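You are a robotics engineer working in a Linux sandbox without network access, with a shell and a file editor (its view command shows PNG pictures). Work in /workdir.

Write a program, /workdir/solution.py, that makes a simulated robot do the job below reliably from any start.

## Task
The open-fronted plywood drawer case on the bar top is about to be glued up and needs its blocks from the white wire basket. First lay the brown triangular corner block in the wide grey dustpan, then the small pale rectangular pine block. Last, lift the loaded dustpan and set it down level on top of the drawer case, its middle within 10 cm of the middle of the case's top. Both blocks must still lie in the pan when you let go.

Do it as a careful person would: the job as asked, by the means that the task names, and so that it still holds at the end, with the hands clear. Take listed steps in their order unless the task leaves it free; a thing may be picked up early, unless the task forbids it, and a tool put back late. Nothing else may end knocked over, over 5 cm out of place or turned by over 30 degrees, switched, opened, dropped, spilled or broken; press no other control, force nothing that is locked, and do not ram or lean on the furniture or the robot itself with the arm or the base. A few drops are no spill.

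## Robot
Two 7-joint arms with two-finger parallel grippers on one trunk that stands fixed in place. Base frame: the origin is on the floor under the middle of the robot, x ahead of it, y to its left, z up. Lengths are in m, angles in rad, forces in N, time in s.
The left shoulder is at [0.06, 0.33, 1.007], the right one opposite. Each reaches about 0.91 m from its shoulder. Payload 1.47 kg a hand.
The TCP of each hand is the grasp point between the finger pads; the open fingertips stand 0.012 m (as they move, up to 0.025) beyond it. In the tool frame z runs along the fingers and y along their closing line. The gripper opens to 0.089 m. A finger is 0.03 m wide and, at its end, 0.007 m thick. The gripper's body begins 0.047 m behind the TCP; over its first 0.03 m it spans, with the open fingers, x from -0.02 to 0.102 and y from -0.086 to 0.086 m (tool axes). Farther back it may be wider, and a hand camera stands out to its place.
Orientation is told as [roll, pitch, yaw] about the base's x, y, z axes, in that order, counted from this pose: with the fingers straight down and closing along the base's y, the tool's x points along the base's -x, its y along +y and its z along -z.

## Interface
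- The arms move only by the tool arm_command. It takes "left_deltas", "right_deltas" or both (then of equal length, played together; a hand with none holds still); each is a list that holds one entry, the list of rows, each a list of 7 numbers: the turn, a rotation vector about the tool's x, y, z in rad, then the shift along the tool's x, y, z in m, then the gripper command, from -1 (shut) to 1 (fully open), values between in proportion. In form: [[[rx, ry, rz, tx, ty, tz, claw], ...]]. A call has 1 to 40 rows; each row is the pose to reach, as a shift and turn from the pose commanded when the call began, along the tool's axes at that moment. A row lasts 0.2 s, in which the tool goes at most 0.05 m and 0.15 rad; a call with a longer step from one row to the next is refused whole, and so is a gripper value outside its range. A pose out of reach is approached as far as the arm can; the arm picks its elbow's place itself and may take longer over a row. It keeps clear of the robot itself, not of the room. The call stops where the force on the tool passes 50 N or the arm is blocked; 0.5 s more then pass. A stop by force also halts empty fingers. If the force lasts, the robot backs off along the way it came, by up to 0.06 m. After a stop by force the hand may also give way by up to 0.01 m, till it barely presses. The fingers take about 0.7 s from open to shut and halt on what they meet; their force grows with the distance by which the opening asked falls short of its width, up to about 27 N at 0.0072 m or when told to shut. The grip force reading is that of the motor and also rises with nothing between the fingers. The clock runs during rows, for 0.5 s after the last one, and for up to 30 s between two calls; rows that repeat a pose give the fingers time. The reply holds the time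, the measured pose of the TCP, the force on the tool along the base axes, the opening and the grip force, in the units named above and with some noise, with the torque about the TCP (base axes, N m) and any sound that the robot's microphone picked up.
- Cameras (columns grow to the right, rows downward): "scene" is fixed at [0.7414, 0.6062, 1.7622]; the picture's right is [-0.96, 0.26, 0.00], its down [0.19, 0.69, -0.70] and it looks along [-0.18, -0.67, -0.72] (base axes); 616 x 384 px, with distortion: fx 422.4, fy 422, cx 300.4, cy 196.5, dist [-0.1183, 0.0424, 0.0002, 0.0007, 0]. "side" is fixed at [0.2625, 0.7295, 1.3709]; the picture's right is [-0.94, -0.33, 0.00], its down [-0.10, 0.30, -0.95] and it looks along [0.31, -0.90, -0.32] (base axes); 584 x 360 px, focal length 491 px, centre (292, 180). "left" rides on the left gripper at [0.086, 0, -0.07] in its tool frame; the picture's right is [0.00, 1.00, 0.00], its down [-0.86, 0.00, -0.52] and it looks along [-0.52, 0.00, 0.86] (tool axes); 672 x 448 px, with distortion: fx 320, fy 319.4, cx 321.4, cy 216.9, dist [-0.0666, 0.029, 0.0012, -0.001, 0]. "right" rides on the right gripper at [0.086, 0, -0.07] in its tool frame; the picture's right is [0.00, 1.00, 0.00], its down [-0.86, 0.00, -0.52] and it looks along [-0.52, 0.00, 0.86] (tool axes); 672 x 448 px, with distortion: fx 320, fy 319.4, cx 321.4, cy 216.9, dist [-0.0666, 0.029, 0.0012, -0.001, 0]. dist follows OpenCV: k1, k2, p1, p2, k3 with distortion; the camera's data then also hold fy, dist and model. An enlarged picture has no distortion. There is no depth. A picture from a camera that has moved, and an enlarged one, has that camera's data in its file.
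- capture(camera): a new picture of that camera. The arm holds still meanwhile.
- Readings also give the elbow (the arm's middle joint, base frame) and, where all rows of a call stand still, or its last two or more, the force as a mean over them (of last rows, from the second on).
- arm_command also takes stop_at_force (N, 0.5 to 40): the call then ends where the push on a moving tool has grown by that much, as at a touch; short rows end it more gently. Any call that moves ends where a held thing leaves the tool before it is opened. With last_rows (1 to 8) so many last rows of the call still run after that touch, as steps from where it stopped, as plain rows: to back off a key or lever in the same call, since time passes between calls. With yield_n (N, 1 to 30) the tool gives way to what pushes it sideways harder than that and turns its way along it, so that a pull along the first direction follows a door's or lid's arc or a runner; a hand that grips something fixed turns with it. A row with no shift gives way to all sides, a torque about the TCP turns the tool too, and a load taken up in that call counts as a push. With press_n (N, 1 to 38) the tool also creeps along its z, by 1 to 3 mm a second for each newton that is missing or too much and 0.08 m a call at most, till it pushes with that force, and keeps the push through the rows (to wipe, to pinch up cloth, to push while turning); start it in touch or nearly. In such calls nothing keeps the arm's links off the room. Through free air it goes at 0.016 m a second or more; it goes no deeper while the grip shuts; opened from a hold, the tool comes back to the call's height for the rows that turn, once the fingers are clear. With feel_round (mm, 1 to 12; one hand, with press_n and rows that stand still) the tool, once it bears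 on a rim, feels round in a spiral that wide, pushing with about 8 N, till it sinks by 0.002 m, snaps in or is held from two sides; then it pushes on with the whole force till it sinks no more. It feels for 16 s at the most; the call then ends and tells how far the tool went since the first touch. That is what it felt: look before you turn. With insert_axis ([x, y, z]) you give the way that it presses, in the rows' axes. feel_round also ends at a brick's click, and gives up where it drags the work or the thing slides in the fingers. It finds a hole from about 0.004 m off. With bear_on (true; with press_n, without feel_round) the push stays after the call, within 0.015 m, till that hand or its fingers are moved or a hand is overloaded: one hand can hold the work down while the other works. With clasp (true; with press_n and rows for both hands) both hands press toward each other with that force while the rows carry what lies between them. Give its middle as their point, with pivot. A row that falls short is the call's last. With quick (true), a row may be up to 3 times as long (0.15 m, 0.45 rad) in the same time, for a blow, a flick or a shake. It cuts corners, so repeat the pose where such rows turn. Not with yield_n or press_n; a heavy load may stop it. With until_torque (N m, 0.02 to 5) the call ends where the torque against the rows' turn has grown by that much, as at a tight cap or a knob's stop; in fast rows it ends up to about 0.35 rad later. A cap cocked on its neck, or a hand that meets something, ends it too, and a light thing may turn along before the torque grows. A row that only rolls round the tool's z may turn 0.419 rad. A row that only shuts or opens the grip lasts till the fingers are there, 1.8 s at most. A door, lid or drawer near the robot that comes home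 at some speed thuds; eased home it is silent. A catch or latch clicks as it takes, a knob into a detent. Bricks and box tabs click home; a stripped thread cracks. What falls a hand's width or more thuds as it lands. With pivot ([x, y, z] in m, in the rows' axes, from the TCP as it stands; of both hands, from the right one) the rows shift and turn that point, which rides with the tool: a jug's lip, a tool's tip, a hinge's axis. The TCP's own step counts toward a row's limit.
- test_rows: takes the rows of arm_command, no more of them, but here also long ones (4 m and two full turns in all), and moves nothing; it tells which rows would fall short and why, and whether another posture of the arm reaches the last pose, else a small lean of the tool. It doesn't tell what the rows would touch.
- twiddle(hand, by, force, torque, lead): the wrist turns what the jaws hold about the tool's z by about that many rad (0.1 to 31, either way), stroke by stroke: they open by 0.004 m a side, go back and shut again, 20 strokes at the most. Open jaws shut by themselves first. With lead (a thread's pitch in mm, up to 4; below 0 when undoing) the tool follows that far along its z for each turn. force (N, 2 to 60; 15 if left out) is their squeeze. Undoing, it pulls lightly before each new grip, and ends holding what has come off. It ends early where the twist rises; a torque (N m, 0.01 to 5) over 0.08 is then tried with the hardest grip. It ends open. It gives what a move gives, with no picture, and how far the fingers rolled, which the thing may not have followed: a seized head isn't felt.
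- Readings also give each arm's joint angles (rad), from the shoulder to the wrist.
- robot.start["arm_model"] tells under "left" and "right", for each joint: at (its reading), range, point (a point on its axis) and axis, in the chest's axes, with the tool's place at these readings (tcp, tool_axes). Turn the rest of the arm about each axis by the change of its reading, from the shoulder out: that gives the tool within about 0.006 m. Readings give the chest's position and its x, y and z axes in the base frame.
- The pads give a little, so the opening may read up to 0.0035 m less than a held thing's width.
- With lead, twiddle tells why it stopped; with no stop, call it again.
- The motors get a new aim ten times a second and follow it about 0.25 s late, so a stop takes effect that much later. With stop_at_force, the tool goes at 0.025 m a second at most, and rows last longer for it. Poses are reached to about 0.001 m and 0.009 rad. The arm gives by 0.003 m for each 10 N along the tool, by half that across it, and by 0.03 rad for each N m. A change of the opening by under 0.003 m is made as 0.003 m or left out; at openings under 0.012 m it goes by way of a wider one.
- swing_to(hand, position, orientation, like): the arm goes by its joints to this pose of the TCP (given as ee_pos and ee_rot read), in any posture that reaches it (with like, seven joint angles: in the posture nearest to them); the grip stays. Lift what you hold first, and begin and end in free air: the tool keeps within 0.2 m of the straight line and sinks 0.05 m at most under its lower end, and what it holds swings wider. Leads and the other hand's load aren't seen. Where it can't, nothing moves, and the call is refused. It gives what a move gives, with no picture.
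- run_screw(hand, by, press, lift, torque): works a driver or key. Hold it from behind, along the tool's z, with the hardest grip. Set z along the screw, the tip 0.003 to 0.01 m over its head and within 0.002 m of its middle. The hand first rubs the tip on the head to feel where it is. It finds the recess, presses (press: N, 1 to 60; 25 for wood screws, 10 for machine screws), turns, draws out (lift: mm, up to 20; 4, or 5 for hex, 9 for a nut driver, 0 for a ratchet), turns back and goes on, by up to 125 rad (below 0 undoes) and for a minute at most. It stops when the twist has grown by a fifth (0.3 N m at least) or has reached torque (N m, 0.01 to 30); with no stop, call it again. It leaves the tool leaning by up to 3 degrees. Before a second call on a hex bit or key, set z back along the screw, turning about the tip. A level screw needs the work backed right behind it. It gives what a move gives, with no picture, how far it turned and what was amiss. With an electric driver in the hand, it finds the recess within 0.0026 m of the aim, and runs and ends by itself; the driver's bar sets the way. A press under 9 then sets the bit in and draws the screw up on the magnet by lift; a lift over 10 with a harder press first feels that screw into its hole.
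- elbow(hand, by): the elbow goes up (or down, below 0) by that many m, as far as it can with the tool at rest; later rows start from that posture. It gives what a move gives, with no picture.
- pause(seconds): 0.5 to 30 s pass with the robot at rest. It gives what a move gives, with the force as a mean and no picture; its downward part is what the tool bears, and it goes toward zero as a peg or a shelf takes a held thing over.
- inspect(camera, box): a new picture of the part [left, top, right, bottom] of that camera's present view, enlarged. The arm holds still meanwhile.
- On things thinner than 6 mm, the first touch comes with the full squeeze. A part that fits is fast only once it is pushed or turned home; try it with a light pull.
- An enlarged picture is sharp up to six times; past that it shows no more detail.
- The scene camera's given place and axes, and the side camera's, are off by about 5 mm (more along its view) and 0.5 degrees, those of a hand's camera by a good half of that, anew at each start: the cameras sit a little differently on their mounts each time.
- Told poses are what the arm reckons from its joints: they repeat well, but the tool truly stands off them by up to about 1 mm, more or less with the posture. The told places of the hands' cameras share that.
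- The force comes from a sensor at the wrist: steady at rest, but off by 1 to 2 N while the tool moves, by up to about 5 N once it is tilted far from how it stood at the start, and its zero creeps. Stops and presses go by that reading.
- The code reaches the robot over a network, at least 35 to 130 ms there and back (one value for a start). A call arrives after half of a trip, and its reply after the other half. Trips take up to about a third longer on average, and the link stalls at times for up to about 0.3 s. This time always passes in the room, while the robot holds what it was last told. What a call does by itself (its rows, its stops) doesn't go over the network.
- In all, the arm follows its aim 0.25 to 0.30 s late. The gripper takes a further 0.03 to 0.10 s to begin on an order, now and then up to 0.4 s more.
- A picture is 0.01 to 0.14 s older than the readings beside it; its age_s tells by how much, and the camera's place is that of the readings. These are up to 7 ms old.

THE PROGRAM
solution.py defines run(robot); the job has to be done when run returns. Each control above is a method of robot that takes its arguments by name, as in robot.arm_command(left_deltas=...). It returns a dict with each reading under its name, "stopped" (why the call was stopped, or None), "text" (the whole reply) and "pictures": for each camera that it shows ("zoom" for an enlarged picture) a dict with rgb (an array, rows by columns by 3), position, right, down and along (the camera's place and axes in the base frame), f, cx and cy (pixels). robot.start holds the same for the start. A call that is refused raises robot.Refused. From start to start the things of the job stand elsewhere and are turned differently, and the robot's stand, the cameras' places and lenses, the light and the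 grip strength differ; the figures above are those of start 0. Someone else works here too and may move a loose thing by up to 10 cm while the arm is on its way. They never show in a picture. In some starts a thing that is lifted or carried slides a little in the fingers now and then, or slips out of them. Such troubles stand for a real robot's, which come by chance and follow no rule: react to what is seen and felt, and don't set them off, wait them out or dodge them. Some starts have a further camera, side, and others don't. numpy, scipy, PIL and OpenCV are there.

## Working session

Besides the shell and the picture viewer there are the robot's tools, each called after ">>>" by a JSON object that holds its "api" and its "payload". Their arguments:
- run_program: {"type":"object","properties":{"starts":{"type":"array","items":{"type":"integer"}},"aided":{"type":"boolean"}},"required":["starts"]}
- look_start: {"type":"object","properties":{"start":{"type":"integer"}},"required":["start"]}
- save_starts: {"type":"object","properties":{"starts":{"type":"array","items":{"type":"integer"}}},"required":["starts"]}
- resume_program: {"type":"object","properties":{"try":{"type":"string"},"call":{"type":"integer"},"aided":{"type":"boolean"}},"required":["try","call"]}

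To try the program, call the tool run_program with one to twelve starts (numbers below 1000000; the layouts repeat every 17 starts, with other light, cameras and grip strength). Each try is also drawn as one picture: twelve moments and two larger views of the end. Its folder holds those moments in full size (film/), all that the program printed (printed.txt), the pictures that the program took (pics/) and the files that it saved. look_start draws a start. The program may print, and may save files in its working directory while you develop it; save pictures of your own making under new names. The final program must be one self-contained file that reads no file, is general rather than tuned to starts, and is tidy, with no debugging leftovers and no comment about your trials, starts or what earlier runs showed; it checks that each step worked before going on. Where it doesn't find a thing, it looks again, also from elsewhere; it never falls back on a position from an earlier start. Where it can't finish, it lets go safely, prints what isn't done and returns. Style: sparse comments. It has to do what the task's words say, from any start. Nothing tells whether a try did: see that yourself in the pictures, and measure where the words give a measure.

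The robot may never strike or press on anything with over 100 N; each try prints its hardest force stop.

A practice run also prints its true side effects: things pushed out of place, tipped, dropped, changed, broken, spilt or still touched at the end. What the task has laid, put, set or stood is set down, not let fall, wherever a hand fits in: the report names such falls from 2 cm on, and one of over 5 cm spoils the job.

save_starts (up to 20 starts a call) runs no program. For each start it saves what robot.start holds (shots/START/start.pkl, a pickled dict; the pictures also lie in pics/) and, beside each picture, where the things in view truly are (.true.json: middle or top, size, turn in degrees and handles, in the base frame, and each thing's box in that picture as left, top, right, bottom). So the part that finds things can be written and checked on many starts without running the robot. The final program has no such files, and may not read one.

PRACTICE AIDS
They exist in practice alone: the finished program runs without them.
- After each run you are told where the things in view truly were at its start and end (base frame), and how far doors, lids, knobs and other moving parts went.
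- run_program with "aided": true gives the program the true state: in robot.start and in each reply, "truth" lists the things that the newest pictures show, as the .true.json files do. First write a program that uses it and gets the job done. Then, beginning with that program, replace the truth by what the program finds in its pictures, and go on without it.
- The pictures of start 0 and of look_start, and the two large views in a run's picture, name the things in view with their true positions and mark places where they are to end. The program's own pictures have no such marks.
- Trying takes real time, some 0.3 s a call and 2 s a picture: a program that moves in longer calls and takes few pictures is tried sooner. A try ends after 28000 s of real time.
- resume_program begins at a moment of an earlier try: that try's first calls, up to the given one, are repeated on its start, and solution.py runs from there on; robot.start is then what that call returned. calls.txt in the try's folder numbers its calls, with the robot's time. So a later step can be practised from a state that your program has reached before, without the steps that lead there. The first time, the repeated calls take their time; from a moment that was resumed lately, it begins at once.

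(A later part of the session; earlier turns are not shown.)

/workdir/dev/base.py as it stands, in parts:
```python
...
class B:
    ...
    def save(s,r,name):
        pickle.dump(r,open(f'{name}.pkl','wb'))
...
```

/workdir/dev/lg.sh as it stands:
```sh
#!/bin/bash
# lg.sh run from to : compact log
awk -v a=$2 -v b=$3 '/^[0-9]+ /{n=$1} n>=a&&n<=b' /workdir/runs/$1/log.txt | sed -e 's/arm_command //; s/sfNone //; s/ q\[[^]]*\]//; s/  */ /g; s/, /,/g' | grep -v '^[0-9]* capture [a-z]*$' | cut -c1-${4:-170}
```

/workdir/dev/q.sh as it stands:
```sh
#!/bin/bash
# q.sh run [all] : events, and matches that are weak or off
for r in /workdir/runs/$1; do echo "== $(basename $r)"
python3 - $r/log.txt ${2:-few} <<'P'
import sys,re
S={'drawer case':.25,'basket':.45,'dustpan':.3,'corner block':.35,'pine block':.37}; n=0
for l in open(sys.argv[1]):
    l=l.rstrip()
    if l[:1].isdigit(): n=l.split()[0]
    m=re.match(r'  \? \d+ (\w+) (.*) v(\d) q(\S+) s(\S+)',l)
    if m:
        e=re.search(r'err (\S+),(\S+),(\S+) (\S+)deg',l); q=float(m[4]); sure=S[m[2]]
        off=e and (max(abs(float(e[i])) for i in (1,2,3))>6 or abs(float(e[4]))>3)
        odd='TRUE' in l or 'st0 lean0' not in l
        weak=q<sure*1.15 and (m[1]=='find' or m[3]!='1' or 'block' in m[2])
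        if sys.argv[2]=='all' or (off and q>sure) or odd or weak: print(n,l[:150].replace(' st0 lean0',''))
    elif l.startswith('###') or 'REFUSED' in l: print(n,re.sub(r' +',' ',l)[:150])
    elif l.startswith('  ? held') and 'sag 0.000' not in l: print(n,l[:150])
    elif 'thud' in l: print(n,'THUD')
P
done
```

```bash
cd /workdir; dev/lg.sh 032_start86 8 28 190;echo ....; dev/lg.sh 032_start86 100 130 190
```

```text
 ? 1 find drawer case v4 q0.52 s2.65 at [0.818,-0.454,0.965] yaw87 st0 lean0 err +3,-0,+0 +0.4deg 0.8s
 ? 2 find basket v4 q0.81 s2.36 at [0.402,0.008,0.972] yaw0 st0 lean0 err +2,-2,+0 +0.2deg 1.5s
 ? 3 find dustpan v4 q0.44 s1.22 at [0.429,-0.517,0.918] yaw-80 st0 lean0 err +1,+0,+0 +0.3deg 2.0s
 ? 4 find corner block v4 q0.66 s2.31 at [0.387,-0.043,0.92] yaw-90 st0 lean0 err +3,+0,+0 -0.1deg 1.3s
 ? 5 find pine block v4 q0.65 s2.98 at [0.401,0.08,0.91] yaw0 st0 lean0 err +1,+0,+0 +0.3deg 1.0s
### carry dustpan right cost 4.54 grip [-0.041 -0.032 0.033] [90. 10. 0.] open 0.028 goal [ 0.44 -0.556 0.895] -80 () {'onto_case': False}
9 swing_to left n0 t26.6 p[0.4204,0.5604,1.3803] r[ 0. 57. 145.] e1.30 gap0.0888 F[-0.7,0.4,0.1] T[-0.03,-0.03,-0.02] 
10 swing_to right n0 t28.3 p[0.3686,-0.4225,1.1697] r[ 0. 10. -170.] e1.28 gap0.0888 F[-0.1,0.1,0.4] T[-0.01,-0.01,0.0] 
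11 right n2 t29.3 p[0.3685,-0.4219,1.0954] r[ -0. 10. -170.] e1.27 gap0.0276 F[-0.3,0.0,0.6] T[0.02,-0.04,0.0] 
 ? 6 find_near dustpan v1 q0.64 s0.75 at [0.428,-0.515,0.918] yaw-79 st0 lean0 err +1,+3,+0 +0.7deg 0.2s
13 right n22 sf5 t34.6 p[0.3674,-0.4211,0.9871] r[ 0. 10. -169.] e1.27 gap0.0276 F[-0.3,0.2,-0.2] T[-0.02,-0.04,0.0] 
 ? 7 find_near dustpan v1 q0.53 s0.49 at [0.428,-0.515,0.918] yaw-79 st0 lean0 err -0,+3,-0 +0.6deg 0.2s
15 right n1 t35.6 p[0.3676,-0.4201,0.9873] r[ 0. 10. -169.] e1.27 gap0.0276 F[-0.1,-0.1,0.2] T[0.02,-0.01,0.01] 
16 right n12 sf5 t38.7 p[0.3778,-0.4182,0.9291] r[ -0. 10. -169.] e1.28 gap0.0276 F[-0.1,0.0,0.1] T[0.0,-0.01,0.0] 
17 right n1 t40.0 p[0.3777,-0.4182,0.9293] r[ -0. 10. -169.] e1.28 gap0.0032 F[-0.5,0.3,0.4] T[-0.04,0.16,-0.11] 
18 right n6 t41.8 p[0.3775,-0.4174,0.9541] r[ -0. 10. -169.] e1.28 gap0.0028 F[-0.2,0.2,-2.7] T[0.15,0.08,-0.01] 
 ~ dustpan [0.416,-0.455,0.951] yaw -79.0 tilt 1 z [0.917,0.985]
19 right n3 t43.0 p[0.3774,-0.4184,0.9987] r[ -0. 10. -169.] e1.27 gap0.0028 F[-0.1,0.1,-2.6] T[0.16,0.09,-0.01] 
 ~ dustpan [0.416,-0.455,0.996] yaw -79.0 tilt 1 z [0.961,1.03]
 ? held sag 0.000 at [0.428,-0.515,0.988] yaw-79 st0 lean0 err +0,+2,+4 -0.3deg
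23 right n7 t45.7 p[0.4015,-0.5214,0.9981] r[ 0. 10. -170.] e1.30 gap0.0028 F[-0.2,0.2,-2.5] T[0.12,0.04,-0.01] 
 ~ dustpan [0.44,-0.559,0.995] yaw -80.0 tilt 1 z [0.962,1.029]
24 right n17 sf6 t49.6 p[0.4017,-0.5196,0.9294] r[ 1. 10. -170.] e1.30 gap0.0028 F[-0.6,0.2,-1.7] T[0.03,-0.12,-0.03] stopped in row 16 (right hand): the force on the tool changed by as much
 ~ dustpan [0.441,-0.557,0.927] yaw -80.0 tilt 0 z [0.895,0.959]
25 right n1 t50.6 p[0.4019,-0.5197,0.9294] r[ -0. 10. -170.] e1.30 gap0.028 F[-0.2,0.1,0.1] T[-0.01,-0.04,0.0] 
26 right n7 t52.6 p[0.3907,-0.5221,0.9879] r[ -0. 10. -170.] e1.30 gap0.028 F[-0.3,0.1,-0.6] T[0.0,-0.05,0.0] 
27 right n5 t54.4 p[0.3908,-0.5216,1.1712] r[ 0. 10. -170.] e1.30 gap0.028 F[-0.4,-0.3,-0.1] T[0.04,-0.06,0.01] 
28 swing_to right n0 t56.5 p[0.4497,-0.2598,1.4106] r[ 0. 58. -180.] e1.27 gap0.028 F[-0.3,0.2,-0.1] T[-0.01,-0.04,-0.02] 
....
 ? 29 find drawer case v4 q0.52 s2.63 at [0.818,-0.454,0.965] yaw87 st0 lean0 err +3,-0,-0 +0.4deg 0.3s
 ? 30 find basket v4 q0.78 s2.32 at [0.402,0.009,0.972] yaw0 st0 lean0 err +2,-1,+0 +0.3deg 0.3s
 ? 31 find dustpan v4 q0.56 s1.24 at [0.453,-0.618,0.918] yaw-80 st0 lean0 err +1,+0,-0 +0.3deg 0.4s
 ? 32 find corner block v4 q0.68 s0.91 at [0.402,-0.603,0.917] yaw177 st0 lean0 err +4,-0,-0 +0.5deg 0.2s
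 ? 33 find pine block v4 q0.69 s1.21 at [0.513,-0.594,0.907] yaw-50 st0 lean0 err +5,+1,-0 +0.0deg 0.3s
### carry dustpan right cost 0.55 grip [-0.068 0. 0.04 ] [ 0. 45. 0.] open 0.040 goal [ 0.778 -0.452 1.035] -3 () {'onto_case': True}
101 swing_to left n0 t174.8 p[0.4199,0.5602,1.3795] r[ 0. 57. 146.] e1.30 gap0.0888 F[-0.4,0.5,-0.1] T[-0.04,-0.02,-0.05] 
102 swing_to right n0 t177.2 p[0.4216,-0.4484,1.1695] r[ 0. 45. 100.] e1.29 gap0.0888 F[-0.3,-0.1,-0.3] T[-0.05,-0.04,0.02] 
103 right n2 t178.8 p[0.4224,-0.4479,1.0954] r[ 0. 45. 100.] e1.29 gap0.04 F[-0.3,-0.1,0.0] T[-0.02,-0.04,0.03] 
 ? 34 find_near dustpan v1 q0.55 s0.92 at [0.451,-0.621,0.918] yaw-80 st0 lean0 err -1,-2,-0 +0.4deg 0.1s
105 right n24 sf5 t184.5 p[0.4204,-0.4504,0.977] r[ -0. 45. 100.] e1.29 gap0.04 F[-0.6,0.1,0.2] T[-0.01,-0.05,0.05] 
 ? 35 find_near dustpan v1 q0.23 s0.38 at [0.45,-0.617,0.918] yaw-80 st0 lean0 err -2,+1,-0 +0.4deg 0.2s
 ? 36 find_near dustpan v2 q0.33 s0.61 at [0.453,-0.622,0.918] yaw-79 st0 lean0 err +1,-3,-0 +0.8deg 0.2s
108 right n1 t185.9 p[0.4204,-0.4504,0.9783] r[ 0. 45. 100.] e1.30 gap0.04 F[-0.5,-0.1,-0.6] T[-0.08,-0.07,0.05] 
109 right n13 sf5 t189.1 p[0.4278,-0.4923,0.9344] r[ -0. 45. 100.] e1.30 gap0.04 F[-0.3,0.1,0.0] T[-0.04,-0.05,0.03] 
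 ~ corner block [0.381,-0.625,0.918] yaw 176.0 tilt 0 z [0.898,0.937]
 ~ dustpan [0.442,-0.564,0.927] yaw -79.0 tilt 0 z [0.895,0.959]
 ~ pine block [0.51,-0.601,0.908] yaw -49.0 tilt 0 z [0.898,0.918]
110 right n1 t190.3 p[0.4279,-0.4921,0.9344] r[ -0. 45. 100.] e1.30 gap0.022 F[-0.2,0.2,-0.1] T[-0.11,-0.04,0.02] 
111 right n6 t192.3 p[0.4279,-0.4922,0.9592] r[ -0. 45. 100.] e1.30 gap0.022 F[-0.5,-0.2,-4.3] T[0.36,-0.01,0.02] 
 ~ corner block [0.381,-0.625,0.942] yaw 176.0 tilt 0 z [0.923,0.962]
 ~ dustpan [0.441,-0.565,0.952] yaw -80.0 tilt 0 z [0.919,0.984]
 ~ pine block [0.509,-0.602,0.933] yaw -50.0 tilt 0 z [0.923,0.943]
112 right n10 t194.9 p[0.4278,-0.4925,1.1498] r[ -0. 45. 100.] e1.29 gap0.022 F[0.0,-0.3,-4.2] T[0.36,0.02,0.0] 
 ~ corner block [0.381,-0.625,1.132] yaw 176.0 tilt 0 z [1.113,1.152]
 ~ dustpan [0.441,-0.565,1.142] yaw -80.0 tilt 0 z [1.109,1.175]
 ~ pine block [0.509,-0.602,1.123] yaw -50.0 tilt 0 z [1.114,1.133]
 ? held sag 0.000 at [0.452,-0.621,1.133] yaw-80 st0 lean0 err -0,+6,+0 +0.5deg
116 right n24 t200.7 p[0.7078,-0.4481,1.1509] r[ 1. 44. 179.] e1.29 gap0.022 F[-6.1,-0.2,-3.5] T[0.02,0.44,0.4] 
 ~ corner block [0.826,-0.526,1.133] yaw -107.0 tilt 1 z [1.113,1.153]
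 ~ dustpan [0.781,-0.45,1.142] yaw -1.0 tilt 1 z [1.105,1.179]
 ~ pine block [0.833,-0.397,1.122] yaw 26.0 tilt 1 z [1.111,1.132]
 ? 37 find_near drawer case v1 q-0.02 s0.08 at [0.809,-0.449,0.965] yaw84 st0 lean0 err -6,+5,-0 -3.3deg 0.1s
 ? 38 find_near drawer case v2 q0.52 s0.85 at [0.82,-0.457,0.965] yaw88 st0 lean0 err +5,-3,-0 +0.5deg 0.2s
119 right n19 sf6 t203.1 p[0.7091,-0.4474,1.1284] r[ 1. 45. 179.] e1.29 gap0.022 F[-2.6,0.4,-4.1] T[0.07,0.38,0.31] stopped in row 7 (right hand): the force on the tool changed by as much as
 ~ corner block [0.828,-0.524,1.111] yaw -106.0 tilt 0 z [1.091,1.13]
 ~ dustpan [0.782,-0.449,1.12] yaw -1.0 tilt 1 z [1.086,1.154]
 ~ pine block [0.834,-0.395,1.101] yaw 27.0 tilt 0 z [1.091,1.11]
120 right n1 t204.1 p[0.7103,-0.4473,1.13] r[ -1. 45. 177.] e1.29 gap0.0396 F[-0.5,0.3,-0.4] T[-0.03,-0.12,-0.03] 
 ~ corner block [0.829,-0.522,1.059] yaw -106.0 tilt 1 z [1.039,1.079]
 ~ dustpan [0.781,-0.448,1.068] yaw 0.0 tilt 0 z [1.035,1.101]
 ~ pine block [0.834,-0.394,1.049] yaw 28.0 tilt 1 z [1.039,1.059]
121 right n7 t206.1 p[0.6678,-0.4457,1.1712] r[ -1. 45. 177.] e1.30 gap0.0396 F[-0.3,0.3,-0.5] T[-0.02,-0.1,-0.02] 
122 swing_to right n0 t208.2 p[0.4495,-0.2596,1.4105] r[ 0. 57. -180.] e1.27 gap0.0396 F[-0.6,0.2,-0.5] T[-0.01,-0.11,-0.02] 
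123 right n1 t209.8 p[0.4498,-0.2597,1.4103] r[ 0. 57. -180.] e1.27 gap0.0884 F[-0.7,0.0,-0.4] T[0.01,-0.1,-0.01] 
124 swing_to left n0 t212.5 p[0.4499,0.2596,1.4099] r[ -0. 57. 180.] e1.27 gap0.0888 F[-0.6,0.1,0.6] T[0.0,0.06,-0.03] 
127 left n4 t214.3 p[0.4298,0.2601,1.3601] r[ 0. 32. -180.] e1.30 gap0.0888 F[0.0,0.0,0.1] T[-0.01,0.01,-0.03] 
128 right n4 t215.8 p[0.4297,-0.2599,1.3596] r[ -0. 31. 180.] e1.30 gap0.0884 F[-0.4,0.3,-0.4] T[-0.03,-0.08,-0.03] 
 ? 39 find drawer case v4 q0.47 s2.65 at [0.817,-0.454,0.965] yaw87 st0 lean0 err +2,+0,-0 +0.5deg 0.3s
 ? 40 find basket v4 q0.78 s2.34 at [0.402,0.009,0.972] yaw0 st0 lean0 err +2,-1,+0 +0.1deg 0.3s
 ? 41 find dustpan v4 q0.47 s1.28 at [0.849,-0.448,1.058] yaw-0 st0 lean0 err +5,+0,+0 -0.3deg 0.4s
 ? 42 find corner block v4 q0.57 s1.04 at [0.824,-0.503,1.057] yaw-105 st0 lean0 err +6,-1,-1 +0.9deg 0.2s
 ? 43 find pine block v4 q0.59 s1.40 at [0.838,-0.395,1.047] yaw27 st0 lean0 err +4,-1,-1 -1.4deg 0.3s
### Done: both blocks lie in the pan,which stands on the middle of the case.
```

```bash
cd /workdir; dev/q.sh '032_start77'; grep -n "" runs/032_start77/printed.txt | head
```

```text
== 032_start77
16 ### carry dustpan right cost 7.13 grip [-0.041 0.032 0.033] [-90. 10. -0.] open 0.028 goal [ 0.48 -0.252 0.895] 81 () {'onto_case': False}
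23   ? 9 find_near dustpan v2 q0.32 s1.20 at [0.489, -0.217, 0.918] yaw-175 err +1,+1,+0 -0.6deg 0.2s
45 ### load corner block left cost 5.25 grip [-0.025 -0.025 0.026] [-45. 25. -0.] open 0.089 goal [ 0.563 -0.21 0.898] -24 () {}
52   ? 17 find_near corner block v2 q0.39 s1.72 at [0.574, 0.112, 0.92] yaw-89 err -0,+1,+0 -0.5deg 0.1s
52 ### Setback: the corner block has moved.
61 ### load corner block left cost 7.27 grip [-0.025 -0.025 0.024] [135. 10. 0.] open 0.089 goal [ 0.53 -0.208 0.898] -174 () {}
92 ### load pine block left cost 2.77 grip [-0.025 0. 0.027] [ 0. -0. 0.] open 0.057 goal [ 0.455 -0.185 0.898] -39 () {}
123 ### carry dustpan right cost 0.59 grip [-0.068 0. 0.04 ] [ 0. 45. 0.] open 0.040 goal [ 0.848 -0.182 1.035] 2 () {'onto_case': True}
135 THUD
135 ### Setback: the dustpan slipped out of the fingers.
145   ? 48 find corner block v4 q0.45 s2.42 at [0.569, -0.19, 0.917] yaw174 TRUE [0.544, -0.199, 0.922] tilt 9 9.7s
145   ? 49 find pine block v4 q0.64 s1.41 at [0.457, -0.178, 0.907] yaw-34 TRUE [0.455, -0.178, 0.911] tilt 10 0.3s
153   ? 51 find corner block v8 q0.48 s5.88 at [0.568, -0.189, 0.917] yaw172 TRUE [0.544, -0.199, 0.922] tilt 9 17.0s
153 ### load corner block right cost 3.36 grip [-0.025 -0.025 0.021] [135. -0. 0.] open 0.089 goal [ 0.547 -0.28 0.898] -25 () {}
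157   ? 52 find_near corner block v1 q0.62 s0.96 at [0.565, -0.187, 0.917] yaw169 TRUE [0.544, -0.199, 0.922] tilt 9 0.1s
159   ? 53 find_near corner block v1 q0.66 s0.93 at [0.563, -0.185, 0.914] yaw168 TRUE [0.544, -0.199, 0.922] tilt 9 0.1s
186   ? 62 find pine block v4 q0.61 s3.67 at [0.472, -0.167, 0.907] yaw-29 TRUE [0.468, -0.166, 0.91] tilt 9 0.3s
186 ### load pine block right cost 1.16 grip [0. 0. 0.027] [ 0. -0. 0.] open 0.057 goal [ 0.432 -0.253 0.898] 33 () {}
190   ? 63 find_near pine block v1 q0.63 s0.96 at [0.468, -0.166, 0.907] yaw-28 TRUE [0.468, -0.166, 0.91] tilt 9 0.1s
192   ? 64 find_near pine block v1 q0.65 s0.92 at [0.468, -0.165, 0.907] yaw-29 TRUE [0.468, -0.166, 0.91] tilt 9 0.1s
218 ### carry dustpan right cost 0.61 grip [-0.068 0. 0.04 ] [ 0. 45. 0.] open 0.040 goal [ 0.848 -0.182 1.035] 2 () {'onto_case': True}
249 ### Done: both blocks lie in the pan, which stands on the middle of the case.
1:[16] carry dustpan
2:[52] Setback: the corner block has moved.
3:[135] Setback: the dustpan slipped out of the fingers.
4:[249] Done: both blocks lie in the pan, which stands on the middle of the case.
```

```bash
cd /workdir; ls runs/032_start86/pics | grep png | sort -n | tail -12 | tr '\n' ' '; ls runs/032_start86/film; dev/lg.sh 032_start77 123 146 190
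```

```text
125_right.png 127_right.png 128_left.png 135_right.png 136_left.png 137_scene.png 139_right.png 140_left.png 148_left.png 149_right.png 152_left.png 153_right.png 00_0s.png
01_27s.png
02_43s.png
03_56s.png
04_77s.png
05_92s.png
06_106s.png
07_122s.png
08_151s.png
09_169s.png
10_195s.png
11_216s.png
 ? 37 find drawer case v4 q0.52 s3.34 at [0.888,-0.18,0.965] yaw92 st0 lean0 err +3,-0,-0 -0.0deg 0.3s
 ? 38 find basket v4 q0.76 s2.87 at [0.552,0.209,0.972] yaw1 st0 lean0 err +2,-1,+0 +0.8deg 0.3s
 ? 39 find dustpan v4 q0.57 s3.29 at [0.494,-0.189,0.918] yaw81 st0 lean0 err +4,-1,-0 +0.2deg 0.5s
 ? 40 find corner block v4 q0.61 s4.14 at [0.548,-0.192,0.917] yaw-172 st0 lean0 err +5,-3,-0 +0.7deg 0.2s
 ? 41 find pine block v4 q0.56 s3.68 at [0.456,-0.186,0.907] yaw-40 st0 lean0 err +2,-1,-1 -1.5deg 0.3s
### carry dustpan right cost 0.59 grip [-0.068 0. 0.04 ] [ 0. 45. 0.] open 0.040 goal [ 0.848 -0.182 1.035] 2 () {'onto_case': True}
124 swing_to left n0 t237.7 p[0.4199,0.56,1.38] r[ 0. 57. 146.] e1.30 gap0.0887 F[-0.6,-0.4,0.2] T[0.03,-0.03,0.07] 
125 swing_to right n0 t240.8 p[0.468,-0.3611,1.1698] r[ 0. 45. -99.] e1.30 gap0.0887 F[0.2,-0.3,-0.7] T[0.1,-0.01,0.03] 
126 right n2 t242.0 p[0.4671,-0.3596,1.0948] r[ -0. 45. -99.] e1.30 gap0.0396 F[0.2,-0.1,-0.5] T[0.06,0.0,0.02] 
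 ? 42 find_near dustpan v1 q0.58 s0.90 at [0.491,-0.188,0.918] yaw81 st0 lean0 err +0,-0,-0 -0.0deg 0.1s
128 right n24 sf5 t247.7 p[0.464,-0.3598,0.9778] r[ -0. 45. -99.] e1.30 gap0.0396 F[0.2,-0.3,-0.5] T[0.07,-0.01,0.03] 
 ? 43 find_near dustpan v1 q0.25 s0.39 at [0.492,-0.19,0.918] yaw80 st0 lean0 err +1,-2,-0 -0.8deg 0.2s
 ? 44 find_near dustpan v2 q0.48 s1.29 at [0.492,-0.19,0.918] yaw81 st0 lean0 err +1,-2,-0 -0.4deg 0.2s
131 right n1 t249.1 p[0.4632,-0.3584,0.9774] r[ -0. 45. -99.] e1.30 gap0.0396 F[0.4,-0.4,-0.6] T[0.1,0.02,0.05] 
132 right n12 sf5 t252.1 p[0.4704,-0.3177,0.9346] r[ -0. 45. -99.] e1.30 gap0.0396 F[0.1,-0.8,-0.7] T[0.07,-0.01,0.04] 
 ~ corner block [0.53,-0.204,0.918] yaw -174.0 tilt 0 z [0.898,0.937]
 ~ dustpan [0.482,-0.246,0.927] yaw 81.0 tilt 0 z [0.895,0.959]
 ~ pine block [0.455,-0.18,0.908] yaw -39.0 tilt 0 z [0.899,0.918]
133 right n1 t253.4 p[0.4702,-0.3178,0.9347] r[ -0. 45. -99.] e1.30 gap0.022 F[-0.2,-0.4,-0.4] T[0.0,-0.15,0.03] 
134 right n6 t255.2 p[0.4712,-0.3179,0.96] r[ 0. 45. -99.] e1.30 gap0.022 F[0.2,-0.3,-4.2] T[-0.35,0.11,0.02] 
 ~ corner block [0.532,-0.204,0.941] yaw -174.0 tilt 0 z [0.922,0.961]
 ~ dustpan [0.483,-0.245,0.951] yaw 81.0 tilt 1 z [0.916,0.986]
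 ~ pine block [0.457,-0.18,0.932] yaw -39.0 tilt 0 z [0.922,0.942]
135 right n10 t257.8 p[0.4692,-0.318,1.1506] r[ 0. 45. -99.] e1.30 gap0.0 F[0.3,-0.3,-0.5] T[0.08,0.0,0.03] stopped in row 10 (right hand): the held thing left the tool; the commanded pose i
 ~ corner block [0.544,-0.199,0.922] yaw 170.0 tilt 9 z [0.895,0.948]
 ~ dustpan [0.464,-0.317,0.927] yaw 80.0 tilt 0 z [0.895,0.959]
 ~ pine block [0.455,-0.178,0.911] yaw -34.0 tilt 10 z [0.895,0.927]
### Setback: the dustpan slipped out of the fingers.
136 right n2 t258.8 p[0.4691,-0.3183,1.2203] r[ 0. 45. -99.] e1.30 gap0.0 F[0.6,0.1,-0.6] T[0.05,0.03,0.06] 
137 swing_to right n0 t260.9 p[0.4492,-0.4504,1.4108] r[ 0. 57. -180.] e1.28 gap0.0 F[0.1,-0.4,0.2] T[0.02,-0.03,0.03] 
138 right n1 t262.7 p[0.4501,-0.4503,1.4099] r[ 0. 57. -180.] e1.28 gap0.0887 F[0.1,0.0,-0.4] T[-0.01,-0.05,-0.01] 
139 swing_to left n0 t264.4 p[0.4502,0.4499,1.4101] r[ 0. 57. -180.] e1.28 gap0.0887 F[-0.4,0.2,0.0] T[-0.03,-0.04,-0.04] 
142 right n4 t266.1 p[0.4294,-0.4496,1.36] r[ -0. 31. 180.] e1.30 gap0.0887 F[0.2,0.1,-0.4] T[0.02,-0.02,-0.01] 
143 left n4 t267.5 p[0.4292,0.4512,1.3608] r[ 0. 31. -180.] e1.30 gap0.0887 F[-0.4,0.3,0.0] T[-0.04,-0.05,-0.04] 
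 ? 45 find drawer case v4 q0.56 s2.94 at [0.889,-0.181,0.965] yaw92 st0 lean0 err +4,-1,-0 +0.2deg 0.3s
 ? 46 find basket v4 q0.83 s2.24 at [0.552,0.208,0.972] yaw0 st0 lean0 err +2,-2,+0 +0.4deg 0.3s
 ? 47 find dustpan v4 q0.38 s1.38 at [0.481,-0.257,0.918] yaw79 st0 lean0 err +6,-2,+0 -0.7deg 2.4s
 ? 48 find corner block v4 q0.45 s2.42 at [0.569,-0.19,0.917] yaw174 st0 lean0 TRUE [0.544,-0.199,0.922] tilt 9 9.7s
 ? 49 find pine block v4 q0.64 s1.41 at [0.457,-0.178,0.907] yaw-34 st0 lean0 TRUE [0.455,-0.178,0.911] tilt 10 0.3s
146 swing_to right n0 t282.3 p[0.4493,-0.1396,1.4096] r[ -0. 57. 180.] e1.29 gap0.0887 F[0.1,0.2,-0.6] T[-0.01,-0.09,-0.03] 
```

```bash
cd /workdir; python3 -c "
from PIL import Image
fs=['pics/139_right','pics/140_left','pics/148_left','pics/149_right','pics/000_scene','film/11_216s']
im=Image.new('RGB',(672*3,448*2))
for i,f in enumerate(fs): im.paste(Image.open(f'runs/032_start86/{f}.png').resize((672,448)),(672*(i%3),448*(i//3)))
im.save('dev/m1.png')"
```

```text
(no output)
```

View /workdir/dev/m1.png

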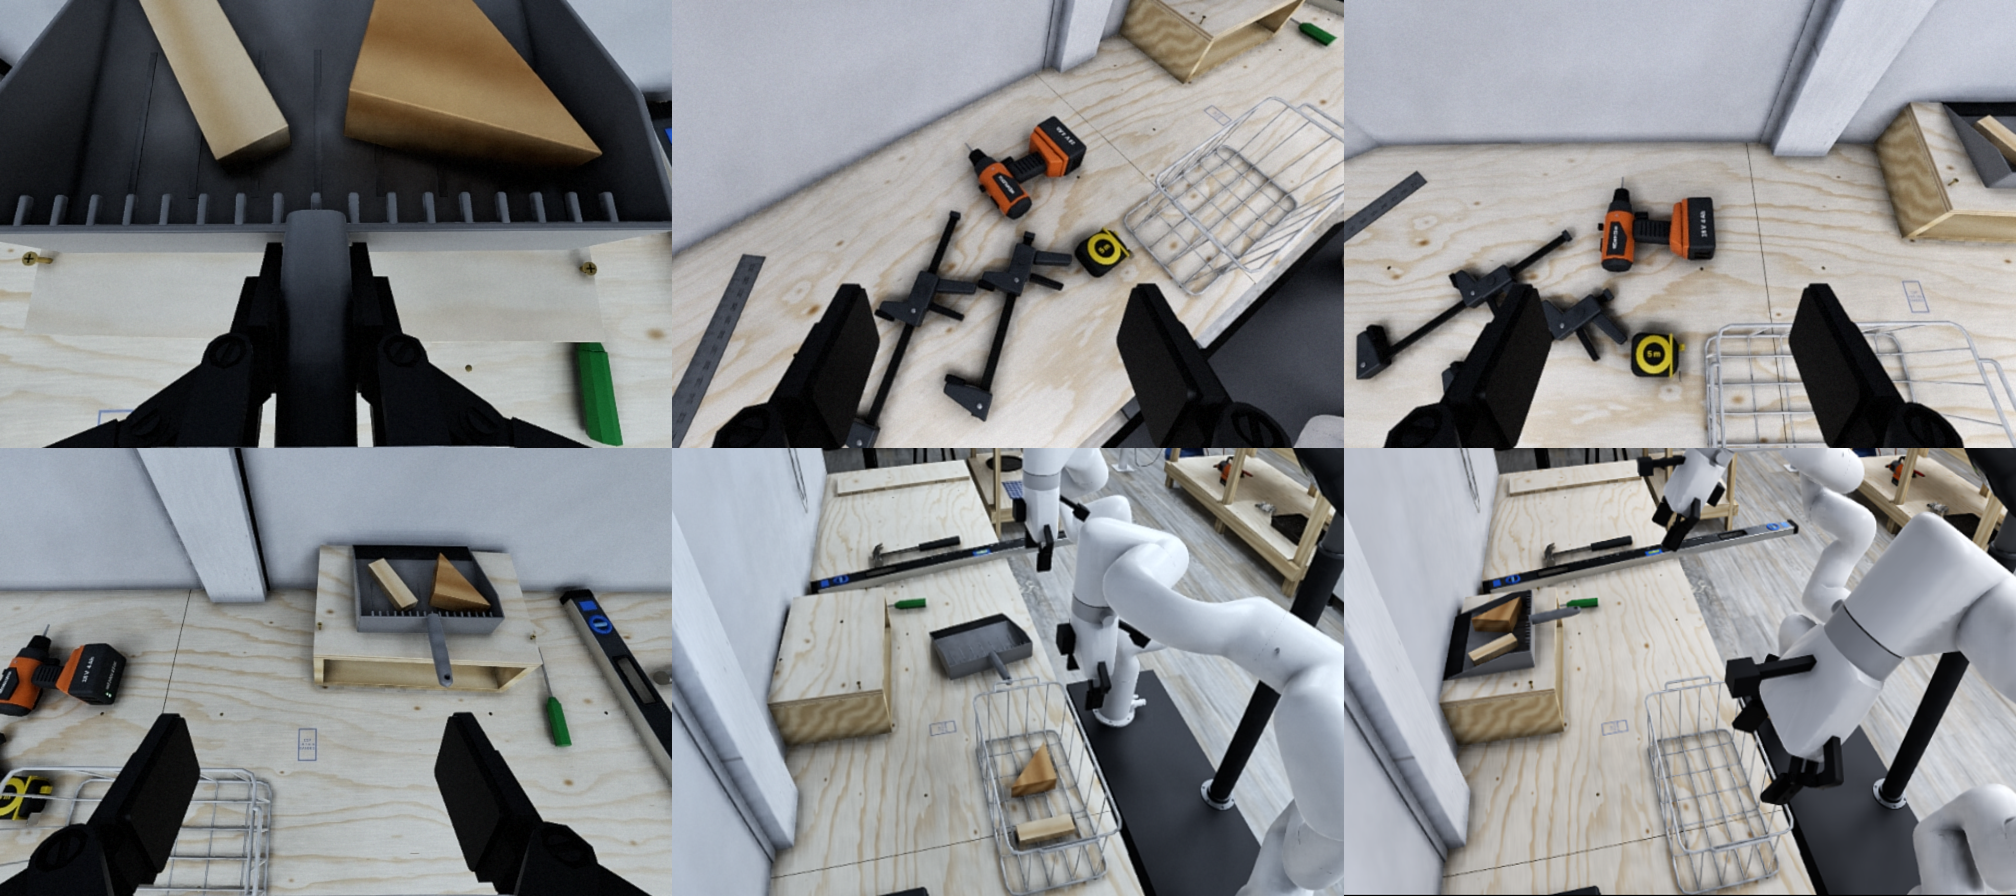

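```bash
cd /workdir; cat dev/slips.py | head -40; for r in runs/02[5-9]_* runs/032_*; do [ -f $r/log.txt ] || continue; echo "$(basename $r) corner $(grep -c '### load corner' $r/log.txt)/$(grep -c 'corner block slipped' $r/log.txt) pine $(grep -c '### load pine' $r/log.txt)/$(grep -c 'pine block slipped' $r/log.txt) pan $(grep -c '### carry' $r/log.txt)/$(grep -c 'dustpan slipped' $r/log.txt)"; done
```

```text
import glob,re,sys,numpy as np
for f in sorted(glob.glob('/workdir/runs/*/log.txt')):
    name=f.split('/')[3]
    if name<sys.argv[1]: continue
    L=open(f).read().split('\n'); held=None; out=[]; z={}; cur=None
    ev=[]
    for l in L:
        m=re.match(r'(\d+) (\w+) (left|right) n(\d+) sf(\S+) t(\S+) p\[(.*?)\].*gap(\S+)',l)
        if m: ev.append(dict(n=int(m[1]),arm=m[3],t=float(m[6]),p=np.array(eval(m[7])),gap=float(m[8]),th={},sf=m[5],lost='left the tool' in l)); continue
        m=re.match(r' +~ (.*?) \[(.*?)\] yaw (\S+) tilt (\S+)',l)
        if m and ev: ev[-1]['th'][m[1]]=(np.array(eval(m[2])),float(m[4]))
        m=re.match(r'### (load|carry) (corner block|pine block|dustpan) (\w+)',l)
        if m: ev.append(dict(start=m[2],arm=m[3]))
    s=''
    for e in ev:
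        if 'start' in e: cur=e; s+=' | '+e['start'][:3]+':'; ref=None; continue
        if not cur or e['arm']!=cur['arm']: continue
        if e['lost']: s+=' OUT'; cur=None; continue
        if cur['start'] in e['th']:
            c,tilt=e['th'][cur['start']]
            if c[2]<0.935 and ref is None: continue
            d=(c[2]-e['p'][2])*1000
            if ref is None: ref=d
            elif abs(d-ref)>2.5: s+=f' {d-ref:+.0f}'+(f'/{tilt:.0f}°' if 2<tilt<178 else ''); ref=d
    print(name,s[:230])
025_start53 corner 2/0 pine 1/0 pan 1/0
026_start52 corner 1/0 pine 1/0 pan 1/0
028_start61 corner 1/1 pine 1/0 pan 2/0
028_start64 corner 6/2 pine 1/0 pan 1/0
032_start73 corner 1/0 pine 1/0 pan 2/0
032_start77 corner 3/0 pine 2/0 pan 3/1
032_start78 corner 1/0 pine 1/0 pan 3/0
032_start83 corner 2/2 pine 1/0 pan 2/0
032_start84 corner 2/2 pine 1/0 pan 2/0
032_start86 corner 1/0 pine 1/0 pan 2/0
032_start88 corner 2/0 pine 1/0 pan 3/1
```

```bash
cd /workdir; for r in runs/*; do [ -f $r/printed.txt ] || continue; f=$r/printed.txt; c=$(grep -c 'corner block slipped' $f); p=$(grep -c 'pine block slipped' $f); d=$(grep -c 'dustpan slipped' $f); echo -n "$(basename $r):$c/$p/$d  "; done; echo; python3 dev/slips.py 010
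```

```text
002_start0:0/0/0  003_start4:0/0/0  004_start4:0/0/0  005_start4:0/0/0  006_start4:0/0/0  007_start4:0/0/0  008_start2:0/0/0  008_start3:0/0/0  009_start2:0/0/0  009_start3:0/0/0  010_start0:0/0/0  010_start2:0/0/0  010_start3:0/0/0  010_start5:0/0/0  011_start18:0/0/0  011_start21:0/0/0  011_start22:0/0/0  011_start23:0/0/0  011_start24:0/0/0  011_start25:0/0/0  011_start26:0/0/0  011_start27:0/0/0  011_start29:0/0/0  011_start30:0/0/0  011_start31:0/0/0  011_start32:0/0/0  012_start18:0/0/0  012_start22:0/0/0  013_start18:0/0/0  013_start21:0/0/0  013_start22:0/0/0  014_start23:2/0/0  014_start24:0/0/0  014_start25:0/0/0  014_start26:0/0/0  014_start27:0/0/0  014_start29:0/0/0  014_start30:3/0/0  014_start31:1/0/0  014_start32:0/0/0  014_start33:1/0/0  015_start31:0/0/0  016_start34:0/0/0  016_start36:0/0/0  017_start18:0/0/0  017_start26:0/0/0  017_start30:0/0/0  017_start31:0/0/0  018_start26:0/0/0  019_start26:0/0/0  020_start26:0/0/0  020_start37:0/0/0  020_start38:0/0/0  020_start39:1/0/0  020_start40:0/0/0  020_start41:0/0/0  021_start37:1/0/1  021_start42:0/0/0  021_start43:2/0/0  021_start44:0/0/0  021_start46:0/0/0  021_start47:0/0/0  021_start48:0/0/0  021_start49:0/0/0  021_start51:1/0/0  022_start52:0/0/0  022_start53:0/0/0  022_start54:0/0/0  022_start57:0/0/0  022_start58:1/0/0  022_start60:1/0/0  023_start60:0/0/0  024_start60:2/0/0  025_start53:0/0/0  026_start52:0/0/0  027_start61:7/0/1  027_start63:0/0/0  027_start64:5/0/0  027_start65:0/0/0  027_start66:1/0/0  028_start61:1/0/0  028_start64:2/0/0  029_start28:2/0/0  029_start45:2/0/1  029_start62:1/0/0  029_start67:1/0/0  029_start68:1/0/0  029_start69:0/0/0  029_start70:0/0/0  029_start71:0/0/0  031_start28:0/0/0  032_start73:0/0/0  032_start77:0/0/1  032_start78:0/0/0  032_start83:2/0/0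  032_start84:2/0/0  032_start86:0/0/0  032_start88:0/0/1  
010_start0 
010_start2 
010_start3 
010_start5 
011_start18 
011_start21 
011_start22 
011_start23 
011_start24 
011_start25 
011_start26 
011_start27 
011_start29 
011_start30 
011_start31 
011_start32 
012_start18 
012_start22 
013_start18 
013_start21 
013_start22 
014_start23 
014_start24 
014_start25 
014_start26 
014_start27 
014_start29 
014_start30 
014_start31 
014_start32 
014_start33 
016_start34  | dus: | cor: | pin: | dus:
016_start36  | cor: -6/11° +6 +4 | pin: -4 -6/12° -7 | dus:
017_start18  | dus: | cor: | pin: | dus:
017_start26  | cor: | cor: -3/18° +4 | pin: | dus: | dus:
017_start30  | cor: | cor: +3/17° -3 | cor: -6 | pin: -6/16° -7 | dus: -15/8° +8
017_start31  | dus: | cor: +5/12° -5 | pin: -9/23° +3/12° +3/3° -3 | dus: -6/5° +5
020_start26  | cor: -3/12° +3 | pin: | dus:
020_start37  | cor: | cor: | cor: | cor: | cor: | cor: | cor: | cor: | cor: | cor: | cor: | cor: | cor: | cor: | cor: | cor: | cor: | cor: | cor: | cor: | cor: | cor: | cor:
020_start38  | cor: | cor: | pin: | dus:
020_start39  | dus: | cor: OUT | cor: | pin: -4/14° | dus: -9/5°
020_start40  | cor: +8/15° -7/3° | pin: +3/9° -4 | dus:
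020_start41  | cor: | pin: +4/17° -3/5° | dus:
021_start37  | cor: -5 OUT | pin: -3/4° -4 | dus: OUT | dus:
021_start42  | cor: | pin: | dus:
021_start43  | cor: OUT | cor: OUT | pin: +4/14° -4 | dus: -5
021_start44  | dus: | cor: +3/6° -5/17° | pin: | dus:
021_start46  | cor: +3/6° -3 | pin: | dus:
021_start47  | cor: | pin: | dus:
021_start48  | dus: | cor: -8/14° +7 | pin: | dus: +3
021_start49  | cor: | pin: | dus:
021_start51  | dus: -4/3° +3 | cor: OUT | cor: -3 | pin: | dus:
022_start52  | dus: | cor: | cor: -275/95°
022_start53  | cor: -258 +215 | cor: -254
022_start54  | cor: | cor: -239 | cor: -258 +219 | cor: | pin: -247 | pin: -252 | pin: | dus: +3
022_start57  | cor: -255 +215 | cor: -258 +218 | cor: -7/15° +5/3° | pin: -245 | pin: -243/90° +218/90° | pin: | dus: +3
022_start58  | cor: OUT | cor: -254 +216 | cor: -3 -250 +214 | cor: -8 +11/17° -7/6° -3 | pin: -248 | pin: -248 | pin: | dus:
022_start60  | cor: OUT | cor: -4/3° -217/90°
023_start60  | cor: -60/90° | cor: -273/90°
024_start60  | cor: OUT | cor: OUT | pin: -3/13° -4/4° +4 | dus:
025_start53  | cor: | cor: +3/14° -3 | pin: +3/6° -3 | dus:
026_start52  | cor: | pin: | dus:
028_start61  | dus: | cor: +3/6° OUT | pin: | dus:
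028_start64  | cor: OUT | cor: | cor: OUT | cor: -64/173° | cor: +4/158° -12/169° -7 | cor: -6 | pin: -3/5° -4 | dus: +3
031_start28  | dus: | cor: | dus: -14/12° +8/3° -5
032_start73  | dus: | cor: +8/15° -6/3° | pin: | dus:
032_start77  | dus: -4/3° | cor: | cor: -3 -17 | pin: +8/17° -5/5° -3 | dus: OUT | cor: -6 | pin: | dus:
032_start78  | dus: | dus: | cor: -3/12° +3 | pin: | dus: -8/5° +5
032_start83  | dus: | cor: OUT | cor: -156/90° OUT | pin: | dus:
032_start84  | dus: | cor: OUT | cor: -4 OUT | pin: +6/14° -5/3° | dus: -4/4° +5
032_start86  | dus: | cor: | pin: | dus: -55
032_start88  | dus: OUT | dus: | cor: | cor: -7 | pin: +6/12° -7 -9 | dus:
```

```bash
cd /workdir; head -c 1500 runs/027_start61/calls.txt; echo; grep -n "left the tool" runs/027_start61/calls.txt | cut -c1-220 | head; cat runs/027_start61/printed.txt
```

```text
1 4.0 s swing_to
2 7.8 s swing_to
3 7.9 s capture
4 8.0 s capture
5 9.6 s arm_command
6 11.1 s arm_command
7 11.2 s capture
8 11.2 s capture
9 21.0 s swing_to
10 24.2 s swing_to
11 25.3 s arm_command
12 25.3 s capture
13 30.9 s arm_command
14 30.9 s capture
15 31.1 s capture
16 32.1 s arm_command
17 35.3 s arm_command
18 36.5 s arm_command
19 38.3 s arm_command
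20 39.4 s arm_command
21 39.5 s capture
22 39.6 s capture
23 39.7 s capture
24 41.7 s arm_command
25 43.3 s arm_command
26 45.5 s swing_to
27 46.8 s arm_command
28 48.5 s swing_to
29 48.6 s capture
30 48.7 s capture
31 50.2 s arm_command
32 51.6 s arm_command
33 51.7 s capture
34 51.8 s capture
35 55.0 s swing_to
36 57.5 s swing_to
37 59.3 s arm_command
38 59.3 s capture
39 65.2 s arm_command
40 65.2 s capture
41 66.9 s arm_command
42 69.9 s arm_command
43 71.4 s arm_command
44 72.5 s arm_command
45 73.9 s arm_command
46 75.3 s arm_command
47 77.1 s swing_to
48 78.5 s arm_command
49 81.6 s swing_to
50 81.7 s capture
51 81.8 s capture
52 83.3 s arm_command
53 84.7 s arm_command
54 84.8 s capture
55 84.8 s capture
56 89.4 s swing_to
57 91.0 s swing_to
58 92.2 s arm_command
59 92.3 s capture
60 98.2 s arm_command
61 98.2 s capture
62 99.1 s arm_command
63 102.3 s arm_command
64 103.8 s arm_command
65 104.9 s arm_command
66 106.9 s arm_command
67 107.7 s arm_command
68 109.5 s arm_command
69 112.2 s swing_to
70 114.4 s arm_command
71 117.1 s swing_to
72 117.2 s capture
73 117.2 s capture
74 118.8 s arm_command
75 120.5 s a
Setback: the dustpan slipped out of the fingers.
Setback: the corner block slipped out of the fingers.
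Setback: the corner block slipped out of the fingers.
Setback: the corner block slipped out of the fingers.
Setback: the corner block slipped out of the fingers.
Setback: the corner block slipped out of the fingers.
Setback: the corner block slipped out of the fingers.
Setback: the corner block slipped out of the fingers.
Done: both blocks lie in the pan, which stands on the middle of the case.
```

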